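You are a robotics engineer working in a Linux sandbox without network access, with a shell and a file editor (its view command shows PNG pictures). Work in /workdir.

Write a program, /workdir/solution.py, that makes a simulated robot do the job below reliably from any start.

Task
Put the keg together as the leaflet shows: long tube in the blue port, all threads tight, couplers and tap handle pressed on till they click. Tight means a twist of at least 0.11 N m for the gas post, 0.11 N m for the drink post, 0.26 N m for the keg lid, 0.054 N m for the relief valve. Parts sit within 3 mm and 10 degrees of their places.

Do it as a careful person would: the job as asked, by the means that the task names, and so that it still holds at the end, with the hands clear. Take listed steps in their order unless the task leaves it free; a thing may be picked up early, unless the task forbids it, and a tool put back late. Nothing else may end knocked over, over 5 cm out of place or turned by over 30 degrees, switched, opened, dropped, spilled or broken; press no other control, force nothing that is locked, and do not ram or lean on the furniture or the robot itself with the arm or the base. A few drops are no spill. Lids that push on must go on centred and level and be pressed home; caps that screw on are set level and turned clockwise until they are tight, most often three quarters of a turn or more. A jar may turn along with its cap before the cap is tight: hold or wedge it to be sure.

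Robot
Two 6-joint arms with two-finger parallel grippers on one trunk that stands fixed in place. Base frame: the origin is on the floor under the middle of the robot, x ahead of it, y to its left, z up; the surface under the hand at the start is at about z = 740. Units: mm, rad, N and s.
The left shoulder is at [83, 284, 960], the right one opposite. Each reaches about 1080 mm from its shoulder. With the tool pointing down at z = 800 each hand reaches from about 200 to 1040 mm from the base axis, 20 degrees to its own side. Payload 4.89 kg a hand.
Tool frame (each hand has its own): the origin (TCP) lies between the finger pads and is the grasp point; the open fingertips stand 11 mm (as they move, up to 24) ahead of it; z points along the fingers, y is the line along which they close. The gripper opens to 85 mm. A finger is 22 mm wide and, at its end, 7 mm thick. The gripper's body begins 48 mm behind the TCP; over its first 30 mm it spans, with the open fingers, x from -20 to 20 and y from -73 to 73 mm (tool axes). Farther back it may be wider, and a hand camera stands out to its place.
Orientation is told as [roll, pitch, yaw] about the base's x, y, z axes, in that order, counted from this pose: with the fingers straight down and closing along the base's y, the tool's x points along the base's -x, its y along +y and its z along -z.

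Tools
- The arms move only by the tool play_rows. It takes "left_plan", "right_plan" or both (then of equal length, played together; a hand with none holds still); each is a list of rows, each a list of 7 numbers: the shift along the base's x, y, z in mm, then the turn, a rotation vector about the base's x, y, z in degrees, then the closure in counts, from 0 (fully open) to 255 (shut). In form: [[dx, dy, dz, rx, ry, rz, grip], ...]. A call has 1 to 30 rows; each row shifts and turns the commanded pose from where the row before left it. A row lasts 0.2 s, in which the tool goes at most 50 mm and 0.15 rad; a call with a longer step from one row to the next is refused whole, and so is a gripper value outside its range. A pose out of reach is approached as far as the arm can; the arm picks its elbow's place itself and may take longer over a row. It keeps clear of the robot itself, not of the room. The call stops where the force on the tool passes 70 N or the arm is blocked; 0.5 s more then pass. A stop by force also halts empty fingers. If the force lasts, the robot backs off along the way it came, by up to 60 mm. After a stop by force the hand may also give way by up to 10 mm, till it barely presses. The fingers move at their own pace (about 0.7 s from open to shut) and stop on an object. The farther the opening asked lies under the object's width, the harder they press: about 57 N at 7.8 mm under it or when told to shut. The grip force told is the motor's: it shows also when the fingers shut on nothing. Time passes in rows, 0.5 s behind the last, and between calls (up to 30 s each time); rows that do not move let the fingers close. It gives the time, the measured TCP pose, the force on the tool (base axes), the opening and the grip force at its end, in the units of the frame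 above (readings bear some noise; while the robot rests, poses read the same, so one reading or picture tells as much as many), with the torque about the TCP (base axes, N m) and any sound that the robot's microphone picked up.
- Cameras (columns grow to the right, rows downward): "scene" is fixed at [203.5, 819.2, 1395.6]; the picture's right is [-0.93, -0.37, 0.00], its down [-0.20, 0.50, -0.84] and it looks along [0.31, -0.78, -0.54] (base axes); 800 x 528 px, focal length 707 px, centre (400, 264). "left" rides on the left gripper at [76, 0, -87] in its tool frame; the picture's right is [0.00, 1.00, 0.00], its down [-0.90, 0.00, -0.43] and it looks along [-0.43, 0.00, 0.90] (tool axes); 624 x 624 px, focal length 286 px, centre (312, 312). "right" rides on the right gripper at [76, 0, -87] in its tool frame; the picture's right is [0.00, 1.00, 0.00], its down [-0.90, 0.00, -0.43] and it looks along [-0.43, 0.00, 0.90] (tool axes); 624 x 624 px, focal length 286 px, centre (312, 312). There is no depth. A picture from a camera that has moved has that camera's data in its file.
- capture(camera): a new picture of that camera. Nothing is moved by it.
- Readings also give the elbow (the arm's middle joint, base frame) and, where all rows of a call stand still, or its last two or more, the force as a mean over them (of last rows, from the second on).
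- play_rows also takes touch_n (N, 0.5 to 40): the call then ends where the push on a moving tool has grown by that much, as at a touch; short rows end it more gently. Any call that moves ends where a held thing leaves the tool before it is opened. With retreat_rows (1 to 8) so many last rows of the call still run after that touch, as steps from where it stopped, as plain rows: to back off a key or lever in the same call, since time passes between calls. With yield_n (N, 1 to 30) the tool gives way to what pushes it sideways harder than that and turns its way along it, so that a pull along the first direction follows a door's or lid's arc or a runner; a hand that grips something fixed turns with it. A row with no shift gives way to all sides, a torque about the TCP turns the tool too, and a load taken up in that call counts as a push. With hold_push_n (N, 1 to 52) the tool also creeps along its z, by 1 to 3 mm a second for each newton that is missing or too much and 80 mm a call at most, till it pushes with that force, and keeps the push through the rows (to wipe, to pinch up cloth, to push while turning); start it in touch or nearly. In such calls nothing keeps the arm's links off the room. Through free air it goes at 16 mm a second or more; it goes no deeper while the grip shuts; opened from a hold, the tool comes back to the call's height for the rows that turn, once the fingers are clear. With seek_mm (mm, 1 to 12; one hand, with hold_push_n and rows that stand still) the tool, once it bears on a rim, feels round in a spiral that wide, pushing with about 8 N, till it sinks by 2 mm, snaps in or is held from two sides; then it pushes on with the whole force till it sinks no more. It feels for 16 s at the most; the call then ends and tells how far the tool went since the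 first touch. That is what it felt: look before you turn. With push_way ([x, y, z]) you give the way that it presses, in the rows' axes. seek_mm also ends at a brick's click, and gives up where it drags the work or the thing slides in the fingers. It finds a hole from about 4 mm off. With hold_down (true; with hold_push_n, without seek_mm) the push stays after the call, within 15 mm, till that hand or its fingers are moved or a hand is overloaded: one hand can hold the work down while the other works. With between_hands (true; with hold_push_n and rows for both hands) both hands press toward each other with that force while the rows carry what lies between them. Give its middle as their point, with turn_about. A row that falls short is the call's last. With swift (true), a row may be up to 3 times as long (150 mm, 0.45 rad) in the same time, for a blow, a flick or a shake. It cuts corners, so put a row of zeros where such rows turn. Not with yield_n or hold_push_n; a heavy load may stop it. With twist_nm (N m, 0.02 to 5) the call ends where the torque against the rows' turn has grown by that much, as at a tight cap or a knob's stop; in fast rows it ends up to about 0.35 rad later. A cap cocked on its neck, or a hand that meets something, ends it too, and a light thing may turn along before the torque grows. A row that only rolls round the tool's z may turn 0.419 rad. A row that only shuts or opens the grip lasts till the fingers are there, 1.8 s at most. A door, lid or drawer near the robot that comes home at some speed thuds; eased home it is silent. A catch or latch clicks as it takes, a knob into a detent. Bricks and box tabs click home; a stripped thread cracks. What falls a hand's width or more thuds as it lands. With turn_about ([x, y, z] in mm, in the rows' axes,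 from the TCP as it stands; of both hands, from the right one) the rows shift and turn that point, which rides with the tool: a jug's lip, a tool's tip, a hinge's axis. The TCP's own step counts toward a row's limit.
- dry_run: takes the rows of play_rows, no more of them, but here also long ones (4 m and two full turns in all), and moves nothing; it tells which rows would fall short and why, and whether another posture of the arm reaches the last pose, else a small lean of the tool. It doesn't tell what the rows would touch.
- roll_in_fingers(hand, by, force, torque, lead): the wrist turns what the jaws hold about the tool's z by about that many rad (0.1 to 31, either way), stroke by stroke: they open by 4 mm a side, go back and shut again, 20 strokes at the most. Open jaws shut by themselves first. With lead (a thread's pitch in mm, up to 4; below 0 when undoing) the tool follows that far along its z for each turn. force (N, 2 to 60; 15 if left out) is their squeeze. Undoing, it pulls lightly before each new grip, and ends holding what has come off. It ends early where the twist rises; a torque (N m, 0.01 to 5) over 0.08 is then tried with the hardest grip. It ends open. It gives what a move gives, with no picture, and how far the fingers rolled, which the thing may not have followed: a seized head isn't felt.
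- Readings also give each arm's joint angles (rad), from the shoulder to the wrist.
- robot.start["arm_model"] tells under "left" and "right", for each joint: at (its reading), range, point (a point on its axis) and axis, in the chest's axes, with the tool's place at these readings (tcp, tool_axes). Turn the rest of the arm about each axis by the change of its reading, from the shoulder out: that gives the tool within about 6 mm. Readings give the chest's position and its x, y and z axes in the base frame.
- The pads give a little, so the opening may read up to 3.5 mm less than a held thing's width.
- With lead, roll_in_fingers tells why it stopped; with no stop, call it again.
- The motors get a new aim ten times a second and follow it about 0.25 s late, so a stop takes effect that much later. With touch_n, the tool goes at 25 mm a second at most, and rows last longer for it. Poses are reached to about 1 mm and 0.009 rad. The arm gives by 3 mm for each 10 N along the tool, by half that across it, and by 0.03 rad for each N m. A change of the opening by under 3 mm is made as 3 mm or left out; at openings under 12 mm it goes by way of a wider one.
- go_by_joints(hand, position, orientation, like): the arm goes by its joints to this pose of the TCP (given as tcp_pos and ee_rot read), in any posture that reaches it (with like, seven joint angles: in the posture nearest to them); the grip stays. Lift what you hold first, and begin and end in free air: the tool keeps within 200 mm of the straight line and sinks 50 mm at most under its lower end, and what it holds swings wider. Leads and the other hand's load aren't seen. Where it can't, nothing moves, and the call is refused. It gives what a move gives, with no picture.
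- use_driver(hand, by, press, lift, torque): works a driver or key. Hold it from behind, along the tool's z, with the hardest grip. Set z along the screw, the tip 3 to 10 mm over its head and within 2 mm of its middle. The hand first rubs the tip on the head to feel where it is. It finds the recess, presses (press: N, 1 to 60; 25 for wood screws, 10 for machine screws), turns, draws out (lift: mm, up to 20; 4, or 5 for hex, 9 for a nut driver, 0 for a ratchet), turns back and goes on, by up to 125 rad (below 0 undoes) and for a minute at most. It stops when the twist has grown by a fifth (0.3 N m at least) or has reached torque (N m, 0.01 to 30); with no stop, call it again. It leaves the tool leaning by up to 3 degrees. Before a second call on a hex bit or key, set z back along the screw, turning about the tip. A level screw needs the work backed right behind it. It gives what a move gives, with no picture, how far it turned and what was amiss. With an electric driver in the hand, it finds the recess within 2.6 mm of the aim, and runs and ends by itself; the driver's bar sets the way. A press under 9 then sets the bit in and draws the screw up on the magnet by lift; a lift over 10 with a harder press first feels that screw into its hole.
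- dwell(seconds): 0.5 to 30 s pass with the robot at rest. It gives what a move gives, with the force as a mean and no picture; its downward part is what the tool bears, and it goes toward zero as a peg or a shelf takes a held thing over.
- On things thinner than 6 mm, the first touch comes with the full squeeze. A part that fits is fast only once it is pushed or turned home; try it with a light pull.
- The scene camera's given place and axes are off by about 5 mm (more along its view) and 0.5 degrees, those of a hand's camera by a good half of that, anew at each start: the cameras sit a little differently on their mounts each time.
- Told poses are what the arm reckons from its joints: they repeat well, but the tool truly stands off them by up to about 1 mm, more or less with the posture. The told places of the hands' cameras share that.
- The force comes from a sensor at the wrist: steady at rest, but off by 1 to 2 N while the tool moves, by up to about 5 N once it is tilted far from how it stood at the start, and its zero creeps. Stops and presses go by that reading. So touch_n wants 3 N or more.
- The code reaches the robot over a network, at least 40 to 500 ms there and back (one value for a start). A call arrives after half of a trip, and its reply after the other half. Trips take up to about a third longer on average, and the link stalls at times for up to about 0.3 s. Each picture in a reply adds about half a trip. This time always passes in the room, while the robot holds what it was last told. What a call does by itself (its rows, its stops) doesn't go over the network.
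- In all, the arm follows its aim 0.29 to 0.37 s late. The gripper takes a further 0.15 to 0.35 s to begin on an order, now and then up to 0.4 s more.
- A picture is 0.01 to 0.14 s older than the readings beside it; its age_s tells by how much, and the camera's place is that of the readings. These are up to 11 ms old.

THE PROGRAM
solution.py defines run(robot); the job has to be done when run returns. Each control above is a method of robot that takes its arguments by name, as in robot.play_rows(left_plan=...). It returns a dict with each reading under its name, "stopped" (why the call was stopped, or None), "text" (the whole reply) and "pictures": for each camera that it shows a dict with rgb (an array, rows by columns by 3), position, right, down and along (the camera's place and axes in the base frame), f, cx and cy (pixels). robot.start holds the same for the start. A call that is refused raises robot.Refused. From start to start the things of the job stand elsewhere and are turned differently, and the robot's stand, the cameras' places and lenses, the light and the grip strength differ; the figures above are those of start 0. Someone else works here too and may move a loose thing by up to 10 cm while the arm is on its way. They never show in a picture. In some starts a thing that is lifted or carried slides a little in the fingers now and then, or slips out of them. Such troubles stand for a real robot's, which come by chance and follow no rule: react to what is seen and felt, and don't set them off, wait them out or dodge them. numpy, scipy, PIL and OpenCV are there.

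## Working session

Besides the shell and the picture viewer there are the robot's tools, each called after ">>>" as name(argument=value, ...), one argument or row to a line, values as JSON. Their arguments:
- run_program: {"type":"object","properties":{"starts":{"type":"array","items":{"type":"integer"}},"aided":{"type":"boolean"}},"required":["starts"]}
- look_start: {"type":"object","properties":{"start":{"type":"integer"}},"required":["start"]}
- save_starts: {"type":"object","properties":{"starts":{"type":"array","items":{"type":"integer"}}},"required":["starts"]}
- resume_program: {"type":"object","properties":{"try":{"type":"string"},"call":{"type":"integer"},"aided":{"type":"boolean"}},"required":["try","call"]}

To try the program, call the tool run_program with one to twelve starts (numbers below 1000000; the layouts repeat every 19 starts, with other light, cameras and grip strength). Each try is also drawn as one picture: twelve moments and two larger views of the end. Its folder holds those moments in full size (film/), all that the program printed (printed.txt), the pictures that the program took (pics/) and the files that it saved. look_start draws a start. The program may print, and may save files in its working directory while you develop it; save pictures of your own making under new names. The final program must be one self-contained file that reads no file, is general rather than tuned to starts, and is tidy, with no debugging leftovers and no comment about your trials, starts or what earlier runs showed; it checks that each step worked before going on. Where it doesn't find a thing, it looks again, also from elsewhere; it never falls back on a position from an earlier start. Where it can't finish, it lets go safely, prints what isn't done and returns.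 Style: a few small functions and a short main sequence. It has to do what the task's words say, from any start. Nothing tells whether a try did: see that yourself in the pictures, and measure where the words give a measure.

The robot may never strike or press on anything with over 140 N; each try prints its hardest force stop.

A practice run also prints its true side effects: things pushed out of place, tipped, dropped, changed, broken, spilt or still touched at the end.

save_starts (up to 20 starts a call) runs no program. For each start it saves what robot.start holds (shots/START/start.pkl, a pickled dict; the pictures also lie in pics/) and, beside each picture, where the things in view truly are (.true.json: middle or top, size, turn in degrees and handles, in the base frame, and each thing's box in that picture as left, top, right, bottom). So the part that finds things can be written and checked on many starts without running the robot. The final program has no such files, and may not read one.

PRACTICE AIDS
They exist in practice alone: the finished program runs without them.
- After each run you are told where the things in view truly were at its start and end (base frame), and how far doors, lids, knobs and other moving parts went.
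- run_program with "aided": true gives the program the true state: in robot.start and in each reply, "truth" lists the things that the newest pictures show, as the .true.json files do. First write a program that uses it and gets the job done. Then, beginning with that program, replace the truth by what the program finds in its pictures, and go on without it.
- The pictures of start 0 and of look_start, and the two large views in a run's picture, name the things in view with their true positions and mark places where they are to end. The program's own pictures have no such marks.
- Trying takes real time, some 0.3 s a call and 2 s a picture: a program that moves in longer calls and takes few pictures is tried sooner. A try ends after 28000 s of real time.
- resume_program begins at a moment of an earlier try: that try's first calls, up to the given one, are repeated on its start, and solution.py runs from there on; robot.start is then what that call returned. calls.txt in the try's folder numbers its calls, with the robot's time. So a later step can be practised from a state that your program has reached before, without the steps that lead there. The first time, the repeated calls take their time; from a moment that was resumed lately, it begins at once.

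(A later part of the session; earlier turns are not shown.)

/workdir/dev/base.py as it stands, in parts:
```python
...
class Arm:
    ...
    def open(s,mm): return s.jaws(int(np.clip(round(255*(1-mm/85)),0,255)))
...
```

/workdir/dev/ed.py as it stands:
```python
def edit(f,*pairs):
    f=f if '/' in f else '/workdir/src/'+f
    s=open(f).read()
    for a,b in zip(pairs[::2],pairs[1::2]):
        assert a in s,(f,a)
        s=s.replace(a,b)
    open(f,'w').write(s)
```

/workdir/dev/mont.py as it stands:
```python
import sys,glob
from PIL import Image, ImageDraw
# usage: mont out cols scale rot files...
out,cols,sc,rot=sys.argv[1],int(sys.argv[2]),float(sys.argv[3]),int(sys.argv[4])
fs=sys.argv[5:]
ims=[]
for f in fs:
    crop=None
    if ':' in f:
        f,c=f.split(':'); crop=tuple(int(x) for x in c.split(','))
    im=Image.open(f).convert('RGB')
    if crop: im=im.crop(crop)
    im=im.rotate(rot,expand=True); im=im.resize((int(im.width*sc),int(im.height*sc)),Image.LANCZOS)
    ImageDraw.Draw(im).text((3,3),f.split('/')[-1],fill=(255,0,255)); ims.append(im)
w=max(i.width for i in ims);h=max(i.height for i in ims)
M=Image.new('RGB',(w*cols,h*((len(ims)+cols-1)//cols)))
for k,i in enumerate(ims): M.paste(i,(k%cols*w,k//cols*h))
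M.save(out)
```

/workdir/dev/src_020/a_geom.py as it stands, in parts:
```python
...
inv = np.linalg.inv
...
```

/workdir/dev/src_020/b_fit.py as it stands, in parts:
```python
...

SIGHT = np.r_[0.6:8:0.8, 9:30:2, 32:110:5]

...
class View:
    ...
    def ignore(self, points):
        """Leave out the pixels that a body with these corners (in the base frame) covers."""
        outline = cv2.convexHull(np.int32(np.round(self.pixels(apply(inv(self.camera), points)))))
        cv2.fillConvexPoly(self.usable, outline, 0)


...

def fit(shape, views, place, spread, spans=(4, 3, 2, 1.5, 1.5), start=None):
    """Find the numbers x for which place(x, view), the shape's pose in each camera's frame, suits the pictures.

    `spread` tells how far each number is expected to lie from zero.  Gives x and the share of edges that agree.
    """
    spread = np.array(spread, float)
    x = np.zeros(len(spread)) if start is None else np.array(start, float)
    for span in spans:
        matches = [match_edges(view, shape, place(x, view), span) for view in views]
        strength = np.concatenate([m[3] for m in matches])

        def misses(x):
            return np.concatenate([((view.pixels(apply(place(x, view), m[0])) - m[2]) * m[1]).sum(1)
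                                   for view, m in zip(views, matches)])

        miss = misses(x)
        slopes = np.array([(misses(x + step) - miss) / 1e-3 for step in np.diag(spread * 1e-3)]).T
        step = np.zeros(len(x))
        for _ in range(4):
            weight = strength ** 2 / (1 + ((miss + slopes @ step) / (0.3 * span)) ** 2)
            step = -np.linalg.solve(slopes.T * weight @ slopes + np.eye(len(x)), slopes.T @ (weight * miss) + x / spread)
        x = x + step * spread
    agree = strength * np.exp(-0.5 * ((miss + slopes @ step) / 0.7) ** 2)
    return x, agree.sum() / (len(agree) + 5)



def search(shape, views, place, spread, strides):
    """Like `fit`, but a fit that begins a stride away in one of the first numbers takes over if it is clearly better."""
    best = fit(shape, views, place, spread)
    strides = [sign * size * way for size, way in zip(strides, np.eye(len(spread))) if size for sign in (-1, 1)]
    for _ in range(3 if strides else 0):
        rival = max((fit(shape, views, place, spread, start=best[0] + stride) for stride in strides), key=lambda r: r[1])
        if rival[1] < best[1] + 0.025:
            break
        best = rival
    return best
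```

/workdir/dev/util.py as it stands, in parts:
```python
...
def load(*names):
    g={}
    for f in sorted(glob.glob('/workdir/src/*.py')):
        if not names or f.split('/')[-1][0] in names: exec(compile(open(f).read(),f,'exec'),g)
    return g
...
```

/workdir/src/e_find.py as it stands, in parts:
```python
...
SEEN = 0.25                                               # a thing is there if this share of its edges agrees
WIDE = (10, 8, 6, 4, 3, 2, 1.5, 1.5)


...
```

>>> run_program(
  starts=[39,40,41,55],
  aided=true,
)

```text
start 39: the program ran to its end; ended at 1574 s after 922 calls; force stops 0; side effects: none; picture: runs/025_start39/film.png
truly, at the start (base frame, mm): small keg middle [364.0, -51.0, 813.0], turned -177.0 degrees; short gas tube middle [200.0, -58.0, 769.0], turned 83.0 degrees; sprung poppet middle [339.0, 226.0, 753.0], turned -45.0 degrees; long dip tube middle [513.0, 162.0, 813.0], turned -72.0 degrees; neck gasket middle [549.0, -268.0, 745.0], turned 34.0 degrees; gas post middle [230.0, 196.0, 751.0], turned -68.0 degrees; gas coupler middle [559.0, 19.0, 753.0], turned 99.0 degrees; drink post middle [262.0, 96.0, 751.0], turned -161.0 degrees; tap coupler middle [405.0, -263.0, 750.0], turned -83.0 degrees; keg lid middle [547.0, -179.0, 755.0], turned -79.0 degrees; relief valve middle [549.0, -75.0, 750.0], turned -58.0 degrees; tap handle middle [235.0, -200.0, 750.0], turned 172.0 degrees; end panel middle [450.0, -386.0, 844.0], turned -90.0 degrees; end panel middle [450.0, -422.0, 844.0], turned -90.0 degrees; tube rack middle [443.0, 140.0, 757.0], turned -72.0 degrees; keg leaflet middle [732.0, -125.0, 873.0], turned -87.0 degrees
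truly, at the end (base frame, mm): small keg middle [364.0, -51.0, 813.0], turned -177.0 degrees; short gas tube middle [200.0, -58.0, 769.0], turned 83.0 degrees; sprung poppet middle [339.0, 226.0, 753.0], turned -45.0 degrees; long dip tube middle [536.0, 86.0, 762.0], turned -32.0 degrees; sprung poppet middle [230.0, 46.0, 753.0], turned -80.0 degrees; neck gasket middle [549.0, -268.0, 745.0], turned 34.0 degrees; gas post middle [230.0, 196.0, 751.0], turned -68.0 degrees; gas coupler middle [559.0, 19.0, 753.0], turned 99.0 degrees; drink post middle [262.0, 96.0, 751.0], turned -161.0 degrees; tap coupler middle [405.0, -263.0, 750.0], turned -83.0 degrees; keg lid middle [547.0, -179.0, 755.0], turned -79.0 degrees; relief valve middle [549.0, -75.0, 750.0], turned -58.0 degrees; tap handle middle [235.0, -200.0, 750.0], turned 172.0 degrees; end panel middle [450.0, -422.0, 844.0], turned -90.0 degrees; end panel middle [450.0, -386.0, 844.0], turned -90.0 degrees; side slat middle [390.0, -494.0, 771.0], turned 0.0 degrees
Trouble: the long tube does not go into its place
Trouble: the left arm fell short of its goal
Trouble: the long tube is not where it was seen
Trouble: the long tube is not where it was seen
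Trouble: the long tube is not where it was seen
Trouble: the long tube is not where it was seen
Trouble: the long tube is not where it was seen
Trouble: the long tube is not where it was seen
Not done: long tube, short tube, poppet, poppet, drink post, gas post, gasket, lid, relief valve, gas coupler, tap coupler, tap handle

start 40: the program ran to its end; ended at 2179 s after 1094 calls; force stops 0; side effects: none; picture: runs/025_start40/film.png
truly, at the start (base frame, mm): small keg middle [506.0, -83.0, 813.0], turned -88.0 degrees; short gas tube middle [628.0, -113.0, 769.0], turned 50.0 degrees; sprung poppet middle [605.0, 53.0, 753.0], turned 152.0 degrees; long dip tube middle [515.0, 63.0, 813.0], turned -94.0 degrees; sprung poppet middle [315.0, 88.0, 753.0], turned -4.0 degrees; neck gasket middle [374.0, -48.0, 745.0], turned 95.0 degrees; gas post middle [341.0, 180.0, 751.0], turned 162.0 degrees; gas coupler middle [570.0, -261.0, 753.0], turned -41.0 degrees; drink post middle [520.0, 141.0, 751.0], turned 122.0 degrees; tap coupler middle [303.0, -55.0, 750.0], turned -101.0 degrees; keg lid middle [451.0, -258.0, 755.0], turned 65.0 degrees; relief valve middle [481.0, -335.0, 750.0], turned -148.0 degrees; tap handle middle [335.0, -196.0, 750.0], turned 175.0 degrees; end panel middle [550.0, -386.0, 844.0], turned -90.0 degrees; end panel middle [550.0, -422.0, 844.0], turned -90.0 degrees; tube rack middle [442.0, 68.0, 757.0], turned -94.0 degrees
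truly, at the end (base frame, mm): small keg middle [505.0, -83.0, 813.0], turned -88.0 degrees; gas post middle [503.0, -21.0, 890.0], turned 98.0 degrees; gas coupler middle [510.0, -22.0, 918.0], turned -98.0 degrees; drink post middle [507.0, -145.0, 890.0], turned 96.0 degrees; tap coupler middle [490.0, -146.0, 924.0], turned -89.0 degrees; keg lid middle [505.0, -83.0, 889.0], turned 57.0 degrees; relief valve middle [505.0, -83.0, 908.0], turned -62.0 degrees; tap handle middle [507.0, -145.0, 967.0], turned -66.0 degrees; end panel middle [550.0, -422.0, 844.0], turned -90.0 degrees; side slat middle [490.0, -494.0, 771.0], turned 0.0 degrees; side slat middle [490.0, -458.0, 771.0], turned 0.0 degrees; end panel middle [550.0, -386.0, 844.0], turned -90.0 degrees; short divider middle [428.0, -422.0, 771.0], turned -90.0 degrees; carrying handle middle [376.0, -655.0, 761.0], turned 0.0 degrees; handle rest middle [375.0, -655.0, 749.0], turned -90.0 degrees; carrier base middle [495.0, -655.0, 746.0], turned -90.0 degrees
Trouble: the relief valve is not where it was seen
The keg is put together.

start 41: the program ran to its end; ended at 2160 s after 1022 calls; force stops 0; side effects: none; picture: runs/025_start41/film.png
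truly, at the start (base frame, mm): small keg middle [504.0, -28.0, 813.0], turned -86.0 degrees; short gas tube middle [501.0, 222.0, 769.0], turned 2.0 degrees; sprung poppet middle [298.0, -97.0, 753.0], turned 166.0 degrees; long dip tube middle [566.0, 113.0, 813.0], turned -100.0 degrees; sprung poppet middle [387.0, 29.0, 753.0], turned -55.0 degrees; neck gasket middle [643.0, 18.0, 745.0], turned -177.0 degrees; gas post middle [361.0, 200.0, 751.0], turned -117.0 degrees; gas coupler middle [549.0, -250.0, 753.0], turned -116.0 degrees; drink post middle [676.0, 145.0, 751.0], turned -104.0 degrees; tap coupler middle [683.0, -69.0, 750.0], turned 56.0 degrees; keg lid middle [415.0, -197.0, 755.0], turned -151.0 degrees; relief valve middle [370.0, -13.0, 750.0], turned 48.0 degrees; tap handle middle [685.0, -274.0, 750.0], turned 108.0 degrees; end panel middle [550.0, -386.0, 844.0], turned -90.0 degrees; end panel middle [550.0, -422.0, 844.0], turned -90.0 degrees; tube rack middle [494.0, 125.0, 757.0], turned -100.0 degrees
truly, at the end (base frame, mm): small keg middle [504.0, -29.0, 813.0], turned -83.0 degrees; gas post middle [496.0, 33.0, 890.0], turned 103.0 degrees; gas coupler middle [503.0, 33.0, 918.0], turned -91.0 degrees; drink post middle [512.0, -90.0, 890.0], turned 88.0 degrees; tap coupler middle [494.0, -92.0, 924.0], turned -83.0 degrees; keg lid middle [504.0, -29.0, 889.0], turned -155.0 degrees; relief valve middle [504.0, -29.0, 908.0], turned -86.0 degrees; tap handle middle [512.0, -90.0, 967.0], turned -86.0 degrees; small flask middle [380.0, 545.0, 781.0], turned -90.0 degrees; end panel middle [550.0, -422.0, 844.0], turned -90.0 degrees; side slat middle [490.0, -494.0, 771.0], turned 0.0 degrees; flask funnel middle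 [380.0, 460.0, 768.0], turned -90.0 degrees; side slat middle [490.0, -458.0, 771.0], turned 0.0 degrees; end panel middle [550.0, -386.0, 844.0], turned -90.0 degrees; short divider middle [428.0, -422.0, 771.0], turned -90.0 degrees; carrying handle middle [376.0, -655.0, 761.0], turned 0.0 degrees
The keg is put together.

start 55: the program ran to its end; ended at 1535 s after 969 calls; force stops 0; side effects: none; picture: runs/025_start55/film.png
truly, at the start (base frame, mm): small keg middle [365.0, 77.0, 813.0], turned -100.0 degrees; short gas tube middle [281.0, 290.0, 769.0], turned 143.0 degrees; sprung poppet middle [213.0, 30.0, 753.0], turned -28.0 degrees; long dip tube middle [506.0, 286.0, 813.0], turned -89.0 degrees; sprung poppet middle [293.0, -51.0, 753.0], turned 160.0 degrees; neck gasket middle [554.0, 185.0, 745.0], turned 63.0 degrees; gas post middle [225.0, 127.0, 751.0], turned 5.0 degrees; gas coupler middle [409.0, -169.0, 753.0], turned 180.0 degrees; drink post middle [245.0, 234.0, 751.0], turned -61.0 degrees; tap coupler middle [542.0, -13.0, 750.0], turned -15.0 degrees; keg lid middle [554.0, -115.0, 755.0], turned -35.0 degrees; relief valve middle [560.0, 93.0, 750.0], turned -157.0 degrees; tap handle middle [373.0, -109.0, 750.0], turned 176.0 degrees; end panel middle [450.0, -236.0, 844.0], turned -90.0 degrees; tube rack middle [433.0, 284.0, 757.0], turned -89.0 degrees; end panel middle [450.0, -272.0, 844.0], turned -90.0 degrees
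truly, at the end (base frame, mm): small keg middle [365.0, 77.0, 813.0], turned -100.0 degrees; short gas tube middle [281.0, 290.0, 769.0], turned 143.0 degrees; sprung poppet middle [213.0, 30.0, 753.0], turned -28.0 degrees; long dip tube middle [511.0, 355.0, 745.0], turned 46.0 degrees; sprung poppet middle [293.0, -51.0, 753.0], turned 160.0 degrees; gas post middle [225.0, 127.0, 751.0], turned 5.0 degrees; gas coupler middle [409.0, -169.0, 753.0], turned 180.0 degrees; drink post middle [245.0, 234.0, 751.0], turned -61.0 degrees; keg lid middle [554.0, -115.0, 755.0], turned -35.0 degrees; tap handle middle [373.0, -109.0, 750.0], turned 176.0 degrees; enamel tray middle [460.0, 555.0, 750.0], turned -90.0 degrees; carrier base middle [395.0, -505.0, 746.0], turned -90.0 degrees; flask funnel middle [280.0, 610.0, 768.0], turned -90.0 degrees; carrying handle middle [276.0, -505.0, 761.0], turned 0.0 degrees; handle knob middle [500.0, -445.0, 750.0], turned -90.0 degrees; small sieve middle [280.0, 527.0, 748.0], turned -90.0 degrees
Trouble: the long tube does not go into its place
Trouble: the left arm fell short of its goal
Trouble: the long tube is not where it was seen
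Trouble: the long tube is not where it was seen
Trouble: the long tube is not where it was seen
Trouble: the long tube is not where it was seen
Trouble: the long tube is not where it was seen
Trouble: the long tube is not where it was seen
Not done: long tube, short tube, poppet, poppet, drink post, gas post, gasket, lid, relief valve, gas coupler, tap coupler, tap handle
```

```bash
cd /workdir; for s in 39 55; do grep -v -E "found|dry_run" runs/025_start$s/log.txt | head -56 | cut -c1-210 | awk '!/down long/ || (++n%6==1)'; echo; done; grep -n -B8 -A1 "trouble" runs/025_start40/log.txt | cut -c1-160; grep -h -E "twist|gap" runs/025_start4[01]/log.txt | cut -d' ' -f3- | cut -c1-200 | tr '\n' ';'
```

```text
#83 t127 cal 0.523 [ 0.   -0.83 -2.16  0.    0.    0.    1.83 -0.16 -0.02]
#101 t158 cal 0.573 [ 1.86 -0.1  -6.    0.01 -0.   -0.    1.34 -1.27  0.01]
#102 t158 choice long tube left 21.5 7 14 [8.02 0.01]
#107 t196 pre long tube 0.49 [-0.94  0.23 -0.36]
#109 t200 pre long tube 0.47 [-0.98  0.18 -0.38]
#111 t203 pre long tube 0.47 [-0.88  0.06 -0.38]
#113 t205 pre long tube 0.47 [-1.1  -0.37 -0.4 ]
#114 t206 grasp long tube left w 14.0 gf 26.9 lean 8
#128 t224 held long tube [-2.07  0.34 -0.65 -0.69  0.  ] 0.55 [-2.56 -0.26 -0.47] tilt 0.7 T [301.0, -53.0, 966.0] z[156. 295.] tilt 1 yaw 34.0
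#128 t224 keg [ 1.61 -0.93 -0.5 ] 0.55
#132 t232 gap 0.951
#135 t234 held long tube [-0.47 -0.03 -0.    0.14  0.  ] 0.54 [-3.86  0.02  0.25] tilt 0.4 T [300.0, -54.0, 966.0] z[156. 296.] tilt 2 yaw 35.0
#135 t234 keg [ 0.07 -0.37  0.02] 0.54
#139 t240 down long tube [ -0.72   0.58 128.03]
#158 t261 down long tube [ -0.08   1.5  127.94]
#176 t282 down long tube [ -2.22   1.9  127.74]
#181 t286 held long tube [0.18 0.74 0.22 0.65 0.  ] 0.42 [-4.41  0.3   1.05] tilt 0.8 T [299.0, -53.0, 967.0] z[157. 297.] tilt 3 yaw 35.0
#181 t286 keg [-0.26  0.19 -0.01] 0.53
#186 t294 gap -0.794
#194 t301 held long tube [0.34 0.03 0.   0.17 0.  ] 0.41 [-3.97 -0.58 -0.13] tilt 0.2 T [299.0, -55.0, 966.0] z[157. 296.] tilt 2 yaw 35.0
#194 t301 keg [ 0.32 -0.15  0.05] 0.54
#211 t322 down long tube [  0.78  -0.99 128.04]
#227 t341 down long tube [  0.52  -1.98 127.94]
#231 t345 trouble the long tube does not go into its place
#237 t356 trouble the left arm fell short of its goal
#338 t505 cal 0.529 [-0.12 -0.28  0.16 -0.    0.   -0.   -1.14  0.06 -0.02]
#352 t532 cal 0.562 [-0.26  0.17 -0.01  0.    0.    0.    1.43 -1.4   0.01]
#353 t532 choice long tube right 0.0 12 14 [-0.01 -0.  ]
#358 t570 pre long tube 0.04 [332.54 163.82 -51.29]
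#358 t570 trouble the long tube is not where it was seen
#446 t701 cal 0.527 [ 0.52  0.52  0.01  0.   -0.   -0.   -1.04  1.04 -0.02]
#462 t730 cal 0.574 [ 0.24 -0.34  0.   -0.   -0.   -0.    1.46 -1.39  0.01]
#463 t730 choice long tube right 0.0 12 14 [ 0.04 -0.01]
#468 t767 pre long tube 0.14 [333.3  151.35 -51.29]
#468 t767 trouble the long tube is not where it was seen

#98 t133 cal 0.303 [ 2.26  2.27  0.63  0.    0.   -0.   -2.7   1.3  -0.01]
#114 t161 cal 0.518 [ 0.23 -3.21 -7.08  0.   -0.   -0.   -2.2   0.23  0.  ]
#115 t161 choice long tube left 22.0 7 14 [ 8.03 -0.04]
#122 t202 pre long tube 0.41 [-2.54  0.57 -0.29]
#124 t205 pre long tube 0.38 [-3.11  1.05 -0.29]
#126 t208 pre long tube 0.36 [-2.9   1.01 -0.29]
#128 t209 pre long tube 0.35 [-2.92  1.3  -0.28]
#129 t211 grasp long tube left w 14.0 gf 38.6 lean 8
#136 t221 held long tube [-2.2  -0.9  -1.1  -2.84  0.  ] 0.52 [-0.78  1.36 -0.79] tilt 2.6 T [357.0, 17.0, 966.0] z[157. 296.] tilt 0 yaw 151.0
#136 t221 keg [-0.33 -1.91 -0.17] 0.41
#141 t228 gap 0.898
#146 t232 held long tube [-0.47 -0.15 -0.    0.05 -0.  ] 0.50 [-3.09  1.49  0.37] tilt 0.2 T [351.0, 16.0, 967.0] z[157. 297.] tilt 3 yaw 151.0
#146 t232 keg [ 0.15 -0.1   0.05] 0.49
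#148 t235 down long tube [  0.03   0.06 127.92]
#165 t253 down long tube [ -0.04   0.96 127.52]
#183 t273 down long tube [  1.69   1.81 110.72]
#187 t275 held long tube [-0.14 -0.34 -1.17  2.86 -0.  ] 0.49 [-5.95  2.39  0.32] tilt 2.9 T [346.0, 17.0, 968.0] z[158. 298.] tilt 7 yaw 147.0
#187 t275 keg [-0.31 -0.06  0.02] 0.48
#194 t285 gap 0.213
#200 t289 held long tube [ 0.1   0.03 -0.    0.39 -0.  ] 0.48 [-4.6   2.18 -0.3 ] tilt 0.2 T [349.0, 17.0, 966.0] z[156. 296.] tilt 4 yaw 146.0
#200 t289 keg [-0.03  0.08 -0.01] 0.41
#220 t312 down long tube [ -0.89   0.75 112.1 ]
#240 t332 down long tube [ -2.52  -1.28 111.28]
#244 t336 trouble the long tube does not go into its place
#250 t346 trouble the left arm fell short of its goal
#347 t483 cal 0.488 [ 1.63  1.21  0.94  0.   -0.   -0.   -0.68  1.01 -0.01]
#368 t517 cal 0.508 [ 0.01 -0.41 -0.02 -0.    0.    0.   -0.97 -1.04  0.  ]
#369 t517 choice long tube left 0.0 12 14 [-0.02 -0.  ]
#375 t553 pre long tube 0.15 [241.52  74.99 -68.27]
#375 t553 trouble the long tube is not where it was seen
#466 t677 cal 0.481 [ 0.32  0.22 -0.1   0.   -0.   -0.   -0.46 -0.02 -0.01]
#487 t711 cal 0.514 [ 0.24 -0.22 -0.13 -0.   -0.   -0.   -1.08 -0.89  0.  ]
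#488 t711 choice long tube left 0.0 12 14 [0.02 0.  ]
#495 t748 pre long tube 0.22 [239.43  65.14 -68.32]
#495 t748 trouble the long tube is not where it was seen

162-   #581 dry_run every row is in reach
163-#581 t1233 choice relief valve right 132.5 12 24.5 [-21.91   5.  ]
164-#588 t1245 rival 0.425 0.425
165-#588 t1245 pre relief valve 0.43 [-2.05 -0.36 -0.01]
166-#590 t1249 rival 0.369 0.364
167-#590 t1249 pre relief valve 0.37 [-2.21  0.08 -0.04]
168-#592 t1252 rival 0.049 0.067
169-#592 t1252 pre relief valve 0.05 [-3.57 72.81 -0.05]
170:#592 t1252 trouble the relief valve is not where it was seen
171-#683 t1395 cal 0.437 [ 0.14  0.2   0.4   0.   -0.   -0.   -0.94 -1.29  0.  ]
gap -0.666;gap -0.65;gap -0.337;gap -0.51;gap 0.726; #357 roll_in_fingers fingers rolled: 0.489 strokes: 2 stopped: the twist at the wrist rose to the torque asked for;twist drink post [0.12 0.11 0.12 0.14 0.15 0.16 0.16 0.16 0.17];gap 0.556; #450 roll_in_fingers fingers rolled: 0.663 strokes: 2 stopped: the twist at the wrist rose to the torque asked for;twist gas post [0.1  0.11 0.12 0.12 0.14 0.11 0.15 0.18]; #550 roll_in_fingers fingers rolled: 3.875 strokes: 4 stopped: the twist at the wrist rose to the torque asked for;twist lid [0.38];gap -0.582; #802 roll_in_fingers fingers rolled: 18.047 strokes: 8 stopped: the twist at the wrist rose to the torque asked for;twist relief valve [0.09 0.09 0.1 ];gap -0.28;gap 0.742;gap -0.875;gap -0.481;gap 0.13;gap -0.209;gap -0.007;gap 1.011; #382 roll_in_fingers fingers rolled: 0.698 strokes: 2 stopped: the twist at the wrist rose to the torque asked for;twist drink post [0.11 0.11 0.11 0.14 0.11 0.14 0.14 0.14 0.1  0.08 0.02 0.11 0.08 0.13 0.15 0.16 0.19];gap 0.618; #507 roll_in_fingers fingers rolled: 0.681 strokes: 2 stopped: the twist at the wrist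 rose to the torque asked for;twist gas post [0.12 0.12 0.14 0.15 0.16 0.17]; #620 roll_in_fingers fingers rolled: 4.171 strokes: 6 stopped: the twist at the wrist rose to the torque asked for;twist lid [0.42];gap 1.5; #717 roll_in_fingers fingers rolled: 17.925 strokes: 8 stopped: the twist at the wrist rose to the torque asked for;twist relief valve [0.09 0.1 ];gap 0.686;gap 0.239;gap 1.099;
```

```bash
cd /workdir; python3 dev/mont.py view/a.jpg 4 0.8 0 $(ls runs/025_start39/o0*held_long* | head -4) $(ls runs/025_start55/o0*held_long* | head -4)
```

```text
(no output)
```

View /workdir/view/a.jpg

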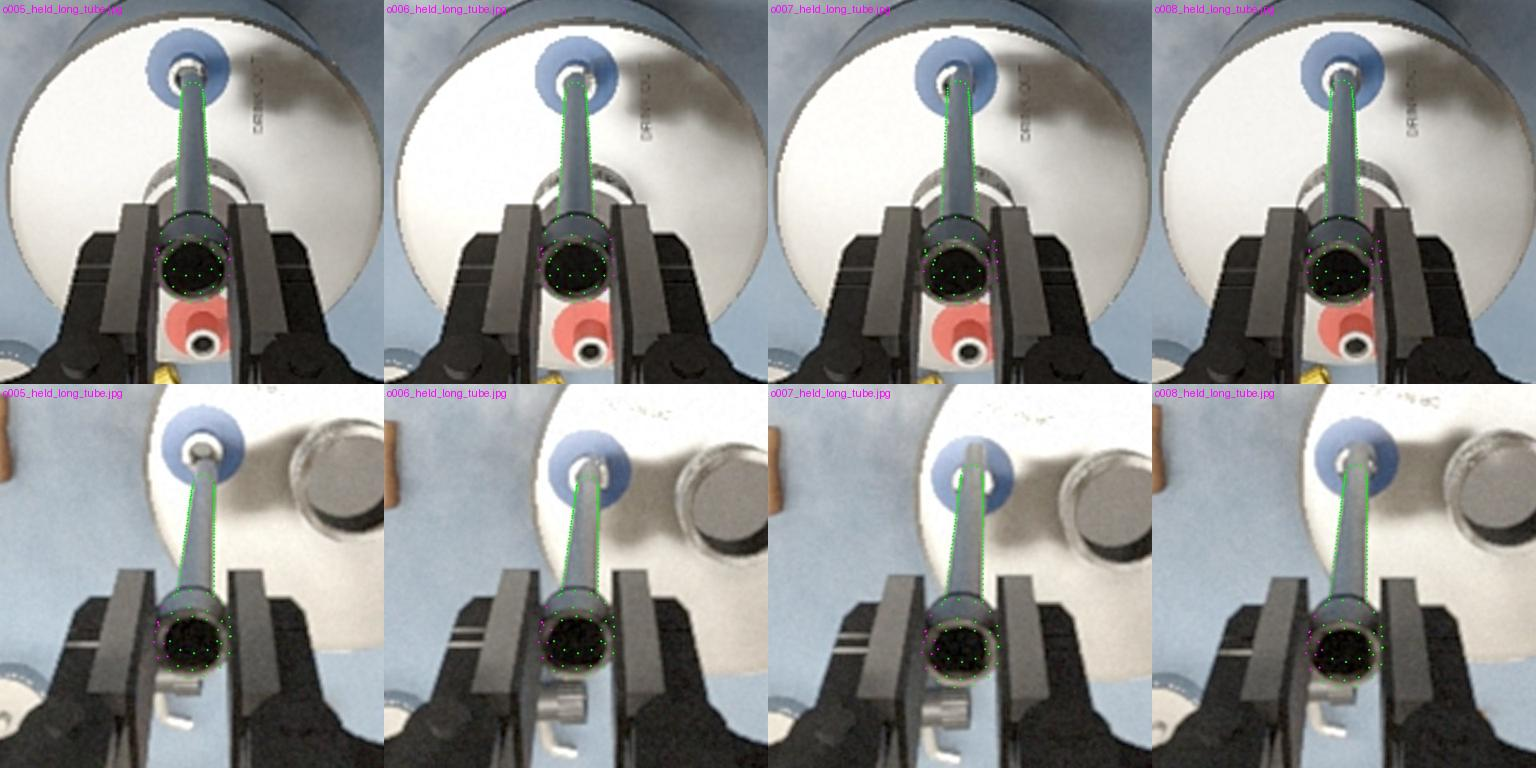

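```bash
cd /workdir/dev; python3 - <<'E'
from ed import edit
edit('b_fit.py',"def search(shape, views, place, spread, strides):","def search(shape, views, place, spread, strides, spans=NARROW):","    best = fit(shape, views, place, spread)\n","    best = fit(shape, views, place, spread, spans)\n",
"spans=(4, 3, 2, 1.5, 1.5), start","spans=NARROW, start","SIGHT = np","NARROW, WIDE = (4, 3, 2, 1.5, 1.5), (10, 8, 6, 4, 3, 2, 1.5, 1.5)      # how many pixels far edges are sought, round by round\nSIGHT = np","\n\n\n\ndef search","\n\n\ndef search")
edit('e_find.py',"WIDE = (10, 8, 6, 4, 3, 2, 1.5, 1.5)\n","")
E
cat > v6.py <<'E'
import os; os.environ['OMP_NUM_THREADS']=os.environ['OPENBLAS_NUM_THREADS']='1'
from util import *
import cv2; cv2.setNumThreads(1)
g=load(); inv=np.linalg.inv; tw=g['twist']
for run in sys.argv[1:]:
    f=f'/workdir/runs/{run}/data.pkl'; P,T,S=pickle.load(open(f,'rb')); P=P[:30]; L=[]
    M=np.eye(4); M[:3,:3]=g['Rotation'].from_matrix(np.array([[0,1,0],[-.9,0,-.43],[-.43,0,.9]]).T).as_matrix(); M[:3,3]=76,0,-87
    for n,cam,pic,rd in P:
        v=g['View'](pic); v.tool=v.camera@inv(M); L.append(v)
        for box in g['gripper_boxes'](85)[:-2]: v.ignore(g['apply'](v.tool,g['grid'](*box)))
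    K=g['find_keg']([g['study'](v) for v in L[:20]]); out=[]
    for vs in (L[20:25],L[25:30]):
        place=lambda x,v: inv(v.camera@tw(x[:6]))@K@tw([x[6],x[7],0,0,0,x[8]]); sp=[3,3,3,.006,.006,.006,5,5,.05]
        x0,a0=g['fit'](g['KEG'],vs,place,sp,g['WIDE']); t=time.time()
        x,a=g['search'](g['KEG'],vs,place,sp,(3,3,4,0,0,0,3,3,.05),g['WIDE'])
        out.append('%.2f>%.2f %s %.0fs'%(a0,a,x*[1,1,1,57,57,57,1,1,57],time.time()-t))
    print(run,*out,flush=True)
E
(python3 v6.py 024_start4[2-7] 025_start55 > t1.txt 2>&1 &); python3 - <<'E'
import subprocess;subprocess.run('python3 v6.py 025_start55 024_start50 024_start51 024_start52 024_start53 024_start54 025_start39',shell=True)
E
cat t1.txt | tail -2
```

```text
025_start55 0.30>0.48 [ 3.7   3.37  1.33  0.05  0.01 -0.09 -3.97  2.39 -0.39] 5s 0.50>0.50 [ 0.31 -2.95 -7.13  0.16 -0.15 -0.07 -4.79  1.55 -0.4 ] 3s
024_start50 0.49>0.49 [-3.05  0.77 -0.93 -0.1  -0.32 -0.12  2.78  1.19 -0.66] 2s 0.51>0.51 [-0.31 -3.26  3.09 -0.13  0.11  0.05  3.82  0.02 -0.71] 2s
024_start51 0.54>0.54 [-2.06 -0.31 -7.23  0.34 -0.24 -0.05  3.52 -4.03  0.97] 3s 0.43>0.43 [-0.79 -2.6   6.87 -0.38 -0.18 -0.07  2.68 -4.35  0.65] 3s
024_start52 0.52>0.52 [-0.71  2.1  -3.02 -0.47 -0.06 -0.03  1.03  0.86 -1.12] 2s 0.46>0.46 [-1.61 -1.83  0.82 -0.3  -0.01  0.01  2.86  0.   -1.47] 3s
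024_start53 0.55>0.55 [ 0.89  1.51  5.52 -0.16  0.03 -0.   -1.53  2.9  -0.1 ] 3s 0.59>0.59 [-1.1  -1.86 -4.   -0.27 -0.09 -0.    0.05  1.61 -0.05] 2s
024_start54 0.49>0.49 [-0.8  -2.41  3.82 -0.05 -0.09 -0.03 -0.33  1.95  0.14] 2s 0.54>0.54 [ 1.25 -0.47  0.41 -0.35 -0.2  -0.1  -0.15 -0.09  0.29] 3s
025_start39 0.52>0.52 [ 0.01 -0.84 -2.16  0.03  0.2   0.09  1.83 -0.16 -1.  ] 3s 0.57>0.57 [ 1.83 -0.09 -6.    0.27 -0.22 -0.14  3.15 -1.45 -0.5 ] 2s
                                                         ~~~~^^^^^^^^
FileNotFoundError: [Errno 2] No such file or directory: '/workdir/runs/024_start4[2-7]/data.pkl'
```

```bash
cd /workdir; ls; ls src dev; wc -l src/*; cat src/a_geom.py src/b_fit.py
```

```text
__pycache__
dev
pics
runs
shots
solution.py
src
start0
view
dev:
base.py
base0.py
build.sh
ed.py
groups.pkl
groups.py
lay.py
mont.py
ortho.py
rh.py
src_020
t1.py
t1.txt
t10.py
t11.py
t12.py
t2.py
t2.txt
t3.py
t4.py
t5.py
t6.py
t7.py
t8.py
t9.py
tune.py
u1.py
u2.py
u3.py
u4.py
util.py
v1.py
v2.py
v3.py
v4.py
v5.py
v6.py
x1.py
x2.py
x3.py
x4.py
x5.py
x6.py
x_common.py
y1.py
y2.py
y3.py
y4.py
y5.py
y_common.py

src:
a_geom.py
b_fit.py
c_parts.py
d_arm.py
e_find.py
f_bench.py
g_work.py
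   73 src/a_geom.py
  171 src/b_fit.py
   89 src/c_parts.py
  174 src/d_arm.py
  163 src/e_find.py
  186 src/f_bench.py
  307 src/g_work.py
 1163 total
"""Assemble the tapped keg with two arms.  Lengths are in mm, forces in N, poses are 4 x 4 matrices."""
import copy
import functools
import itertools

import cv2
import numpy as np
from scipy import ndimage
from scipy.spatial.transform import Rotation

TABLE = 740.0
X, Y, Z = np.eye(3)
inv = np.linalg.inv
norm = np.linalg.norm


# ---------------------------------------------------------------- poses

def shift(x=0.0, y=0.0, z=0.0):
    pose = np.eye(4)
    pose[:3, 3] = x, y, z
    return pose


def twist(move):
    """The pose that a shift and a rotation vector (six numbers) lead to."""
    pose = shift(*move[:3])
    pose[:3, :3] = cv2.Rodrigues(np.array(move[3:], float))[0]
    return pose


def turn(axis, degrees):
    return twist([0, 0, 0, *(np.radians(degrees) * axis)])


def rotvec(pose):
    return Rotation.from_matrix(pose[:3, :3]).as_rotvec()


def step_between(start, end):
    """The shift and the rotation vector, in the base's axes, that lead from one pose to another."""
    return np.r_[end[:3, 3] - start[:3, 3], rotvec(end @ inv(start))]


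def stepped(pose, step):
    moved = twist([0, 0, 0, *step[3:]]) @ pose
    moved[:3, 3] = pose[:3, 3] + step[:3]
    return moved


def apply(pose, points):
    return np.asarray(points) @ pose[:3, :3].T + pose[:3, 3]


def about(point, rotation):
    return shift(*point) @ rotation @ shift(*-np.asarray(point))


def raised(pose, height):
    return shift(z=height) @ pose


def heading(vector):
    return np.degrees(np.arctan2(vector[1], vector[0]))


def grid(*axes):
    return np.stack(np.meshgrid(*axes, indexing="ij"), -1).reshape(-1, len(axes)).astype(float)


def tool_down(place, yaw=0.0):
    return shift(*place) @ turn(Z, yaw) @ turn(Y, 180)


# ---------------------------------------------------------------- shapes and how they are fitted to pictures

class Lathe:
    """A turned solid, given by its outline as (radius, height) corners, counter-clockwise."""
    CELL = 0.2

    def __init__(self, outline, pose=np.eye(4), lines=()):
        self.outline, self.pose, self.drawn = np.array(outline, float), pose, True
        self.circles = [c for c in [*outline, *lines] if c[0] > 0]
        self.flanks = [(a, b) for a, b in zip(outline, outline[1:]) if b[1] - a[1] >= 2]
        self.low = self.outline[:, 1].min() - 1
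        cells = np.round((self.outline - [0, self.low]) / self.CELL).astype(np.int32)
        solid = cv2.fillPoly(np.zeros(cells.max(0)[::-1] + 3, np.uint8), [cells], 1)
        self.core = cv2.erode(solid, np.ones((3, 3))).astype(bool)

    def contains(self, points):
        p = apply(inv(self.pose), points)
        row = np.clip((p[..., 2] - self.low) / self.CELL + 0.5, 0, self.core.shape[0] - 1)
        column = np.minimum(np.hypot(p[..., 0], p[..., 1]) / self.CELL + 0.5, self.core.shape[1] - 1)
        return self.core[row.astype(int), column.astype(int)]

    def edges(self, eye, gap):
        """Points and tangents of the rims, and of the flanks' outlines as seen from the eye."""
        eye = apply(inv(self.pose), eye)
        points, tangents = [], []
        for r, h in self.circles:
            a = np.linspace(0, 2 * np.pi, int(np.clip(2 * np.pi * r / gap, 12, 90)), endpoint=False)
            points.append(np.c_[r * np.cos(a), r * np.sin(a), h + 0 * a])
            tangents.append(np.c_[-np.sin(a), np.cos(a), 0 * a])
        for (r0, h0), (r1, h1) in self.flanks:
            cosine = (r0 + (r1 - r0) / (h1 - h0) * (eye[2] - h0)) / max(np.hypot(*eye[:2]), 1e-6)
            count = int(np.clip((h1 - h0) / gap, 2, 40))
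            for side in (-1, 1) if abs(cosine) < 1 else ():
                a = np.arctan2(eye[1], eye[0]) + side * np.arccos(cosine)
                foot, head = (np.array([r * np.cos(a), r * np.sin(a), h]) for r, h in ((r0, h0), (r1, h1)))
                points.append(foot + np.outer((np.arange(count) + 0.5) / count, head - foot))
                tangents.append(np.tile((head - foot) / norm(head - foot), (count, 1)))
        return apply(self.pose, np.vstack(points)), np.vstack(tangents) @ self.pose[:3, :3].T


class Nut(Lathe):
    """A six-sided ring with one of its flats towards x."""

    def __init__(self, bore, flat, height):
        super().__init__([(bore, 0), (flat, 0), (flat, height), (bore, height)])
        a = np.radians(np.arange(30, 400, 60))
        low, high = (np.c_[np.cos(a), np.sin(a), 0 * a] * flat / np.cos(a[0]) + [0, 0, z] for z in (0, height))
        self.lines = [*zip(low, low[1:]), *zip(high, high[1:]), *zip(low[1:], high[1:])]
        self.circles, self.flanks = [(bore, 0)], []

    def edges(self, eye, gap):
        points, tangents = ([a] for a in super().edges(eye, gap))
        for start, end in apply(self.pose, self.lines):
            points.append(np.linspace(start, end, int(norm(end - start) / gap) + 3)[1:-1])
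            tangents.append(np.tile((end - start) / norm(end - start), (len(points[-1]), 1)))
        return np.vstack(points), np.vstack(tangents)


def placed(shape, pose, drawn=True):
    """A shape (a list of solids) moved to a pose.  One that is not drawn has no edges and only hides others."""
    solids = [copy.copy(solid) for solid in shape]
    for solid in solids:
        solid.pose, solid.drawn = pose @ solid.pose, drawn
    return solids


def skin(shape, pose):
    """Points all over a shape's outside."""
    eyes = apply(inv(pose), [500 * X, 500 * Y, 500 * Z + 1])
    return apply(pose, np.vstack([solid.edges(eye, 2)[0] for solid in shape for eye in eyes]))


NARROW, WIDE = (4, 3, 2, 1.5, 1.5), (10, 8, 6, 4, 3, 2, 1.5, 1.5)      # how many pixels far edges are sought, round by round
SIGHT = np.r_[0.6:8:0.8, 9:30:2, 32:110:5]


def visible_edges(shape, eye, gap):
    points, tangents = (np.vstack(a) for a in zip(*(solid.edges(eye, gap) for solid in shape if solid.drawn)))
    rays = (eye - points) / norm(eye - points, axis=1, keepdims=True)
    path = points[:, None] + SIGHT[:, None] * rays[:, None]
    seen = ~np.any([solid.contains(path).any(1) for solid in shape], 0)
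    return points[seen], tangents[seen]


class View:
    """One picture of a hand camera.  `camera` is the pose that the robot tells for it."""

    def __init__(self, picture):
        self.rgb = picture["rgb"]
        self.image = cv2.GaussianBlur(self.rgb.astype(np.float32), (0, 0), 0.7)
        self.focal, self.centre = picture["f"], np.array([picture["cx"], picture["cy"]]) - 0.5
        self.camera = shift(*picture["position"])
        axes = np.array([picture["right"], picture["down"], picture["along"]]).T
        self.camera[:3, :3] = Rotation.from_matrix(axes).as_matrix()
        self.usable = np.pad(np.ones(np.subtract(self.rgb.shape[:2], 6), np.uint8), 3)

    def pixels(self, points):
        """Where points given in the camera's frame fall in the picture."""
        return self.centre + self.focal * points[..., :2] / np.maximum(points[..., 2:], 1.0)

    def ignore(self, points):
        """Leave out the pixels that a body with these corners (in the base frame) covers."""
        outline = cv2.convexHull(np.int32(np.round(self.pixels(apply(inv(self.camera), points)))))
        cv2.fillConvexPoly(self.usable, outline, 0)


def sample(image, pixels):
    flat = pixels.reshape(-1, pixels.shape[-2], 2).astype(np.float32)
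    values = cv2.remap(image, flat, None, cv2.INTER_LINEAR)
    return values.reshape(pixels.shape[:-1] + image.shape[2:])


def match_edges(view, shape, pose, span):
    """Pair the edges of a shape (posed in the camera's frame) with the picture's edges within `span` pixels."""
    points, tangents = visible_edges(shape, inv(pose)[:3, 3], 2.5 * norm(pose[:3, 3]) / view.focal)
    at = view.pixels(apply(pose, points))
    along = view.pixels(apply(pose, points + 0.1 * tangents)) - at
    along /= norm(along, axis=1, keepdims=True) + 1e-9
    across = along[:, ::-1] * [1, -1]
    steps = np.arange(-span - 1, span + 1.01, 0.5)
    comb = at[:, None, None] + steps[:, None, None] * across[:, None, None] + [[-1], [0], [1]] * along[:, None, None]
    colours = sample(view.image, comb.reshape(len(at), -1, 2)).reshape(len(at), -1, 3, 3).mean(2)
    slope = norm(colours[:, 2:] - colours[:, :-2], axis=2)
    level = colours[:, 2:-2].mean(2) + 25
    before, here, after = slope[:, :-2], slope[:, 1:-1], slope[:, 2:]
    strength = np.where((here >= before) & (here > after), here / (here + 0.12 * level), 0)
    offsets = steps[2:-2] + 0.25 * (before - after) / np.minimum(before - 2 * here + after, -1e-6)
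    merit = strength * np.exp(-(steps[2:-2] / span) ** 2)
    best = np.arange(len(at)), merit.argmax(1)
    offset = np.clip(offsets[best], -span, span)
    keep = sample(view.usable, at[None])[0] > 0
    return points[keep], across[keep], (at + offset[:, None] * across)[keep], strength[best][keep], offset[keep]


def fit(shape, views, place, spread, spans=NARROW, start=None):
    """Find the numbers x for which place(x, view), the shape's pose in each camera's frame, suits the pictures.

    `spread` tells how far each number is expected to lie from zero.  Gives x and the share of edges that agree.
    """
    spread = np.array(spread, float)
    x = np.zeros(len(spread)) if start is None else np.array(start, float)
    for span in spans:
        matches = [match_edges(view, shape, place(x, view), span) for view in views]
        strength = np.concatenate([m[3] for m in matches])

        def misses(x):
            return np.concatenate([((view.pixels(apply(place(x, view), m[0])) - m[2]) * m[1]).sum(1)
                                   for view, m in zip(views, matches)])

        miss = misses(x)
        slopes = np.array([(misses(x + step) - miss) / 1e-3 for step in np.diag(spread * 1e-3)]).T
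        step = np.zeros(len(x))
        for _ in range(4):
            weight = strength ** 2 / (1 + ((miss + slopes @ step) / (0.3 * span)) ** 2)
            step = -np.linalg.solve(slopes.T * weight @ slopes + np.eye(len(x)), slopes.T @ (weight * miss) + x / spread)
        x = x + step * spread
    agree = strength * np.exp(-0.5 * ((miss + slopes @ step) / 0.7) ** 2)
    return x, agree.sum() / (len(agree) + 5)


def search(shape, views, place, spread, strides, spans=NARROW):
    """Like `fit`, but a fit that begins a stride away in one of the first numbers takes over if it is clearly better."""
    best = fit(shape, views, place, spread, spans)
    strides = [sign * size * way for size, way in zip(strides, np.eye(len(spread))) if size for sign in (-1, 1)]
    for _ in range(3 if strides else 0):
        rival = max((fit(shape, views, place, spread, start=best[0] + stride) for stride in strides), key=lambda r: r[1])
        if rival[1] < best[1] + 0.025:
            break
        best = rival
    return best
```

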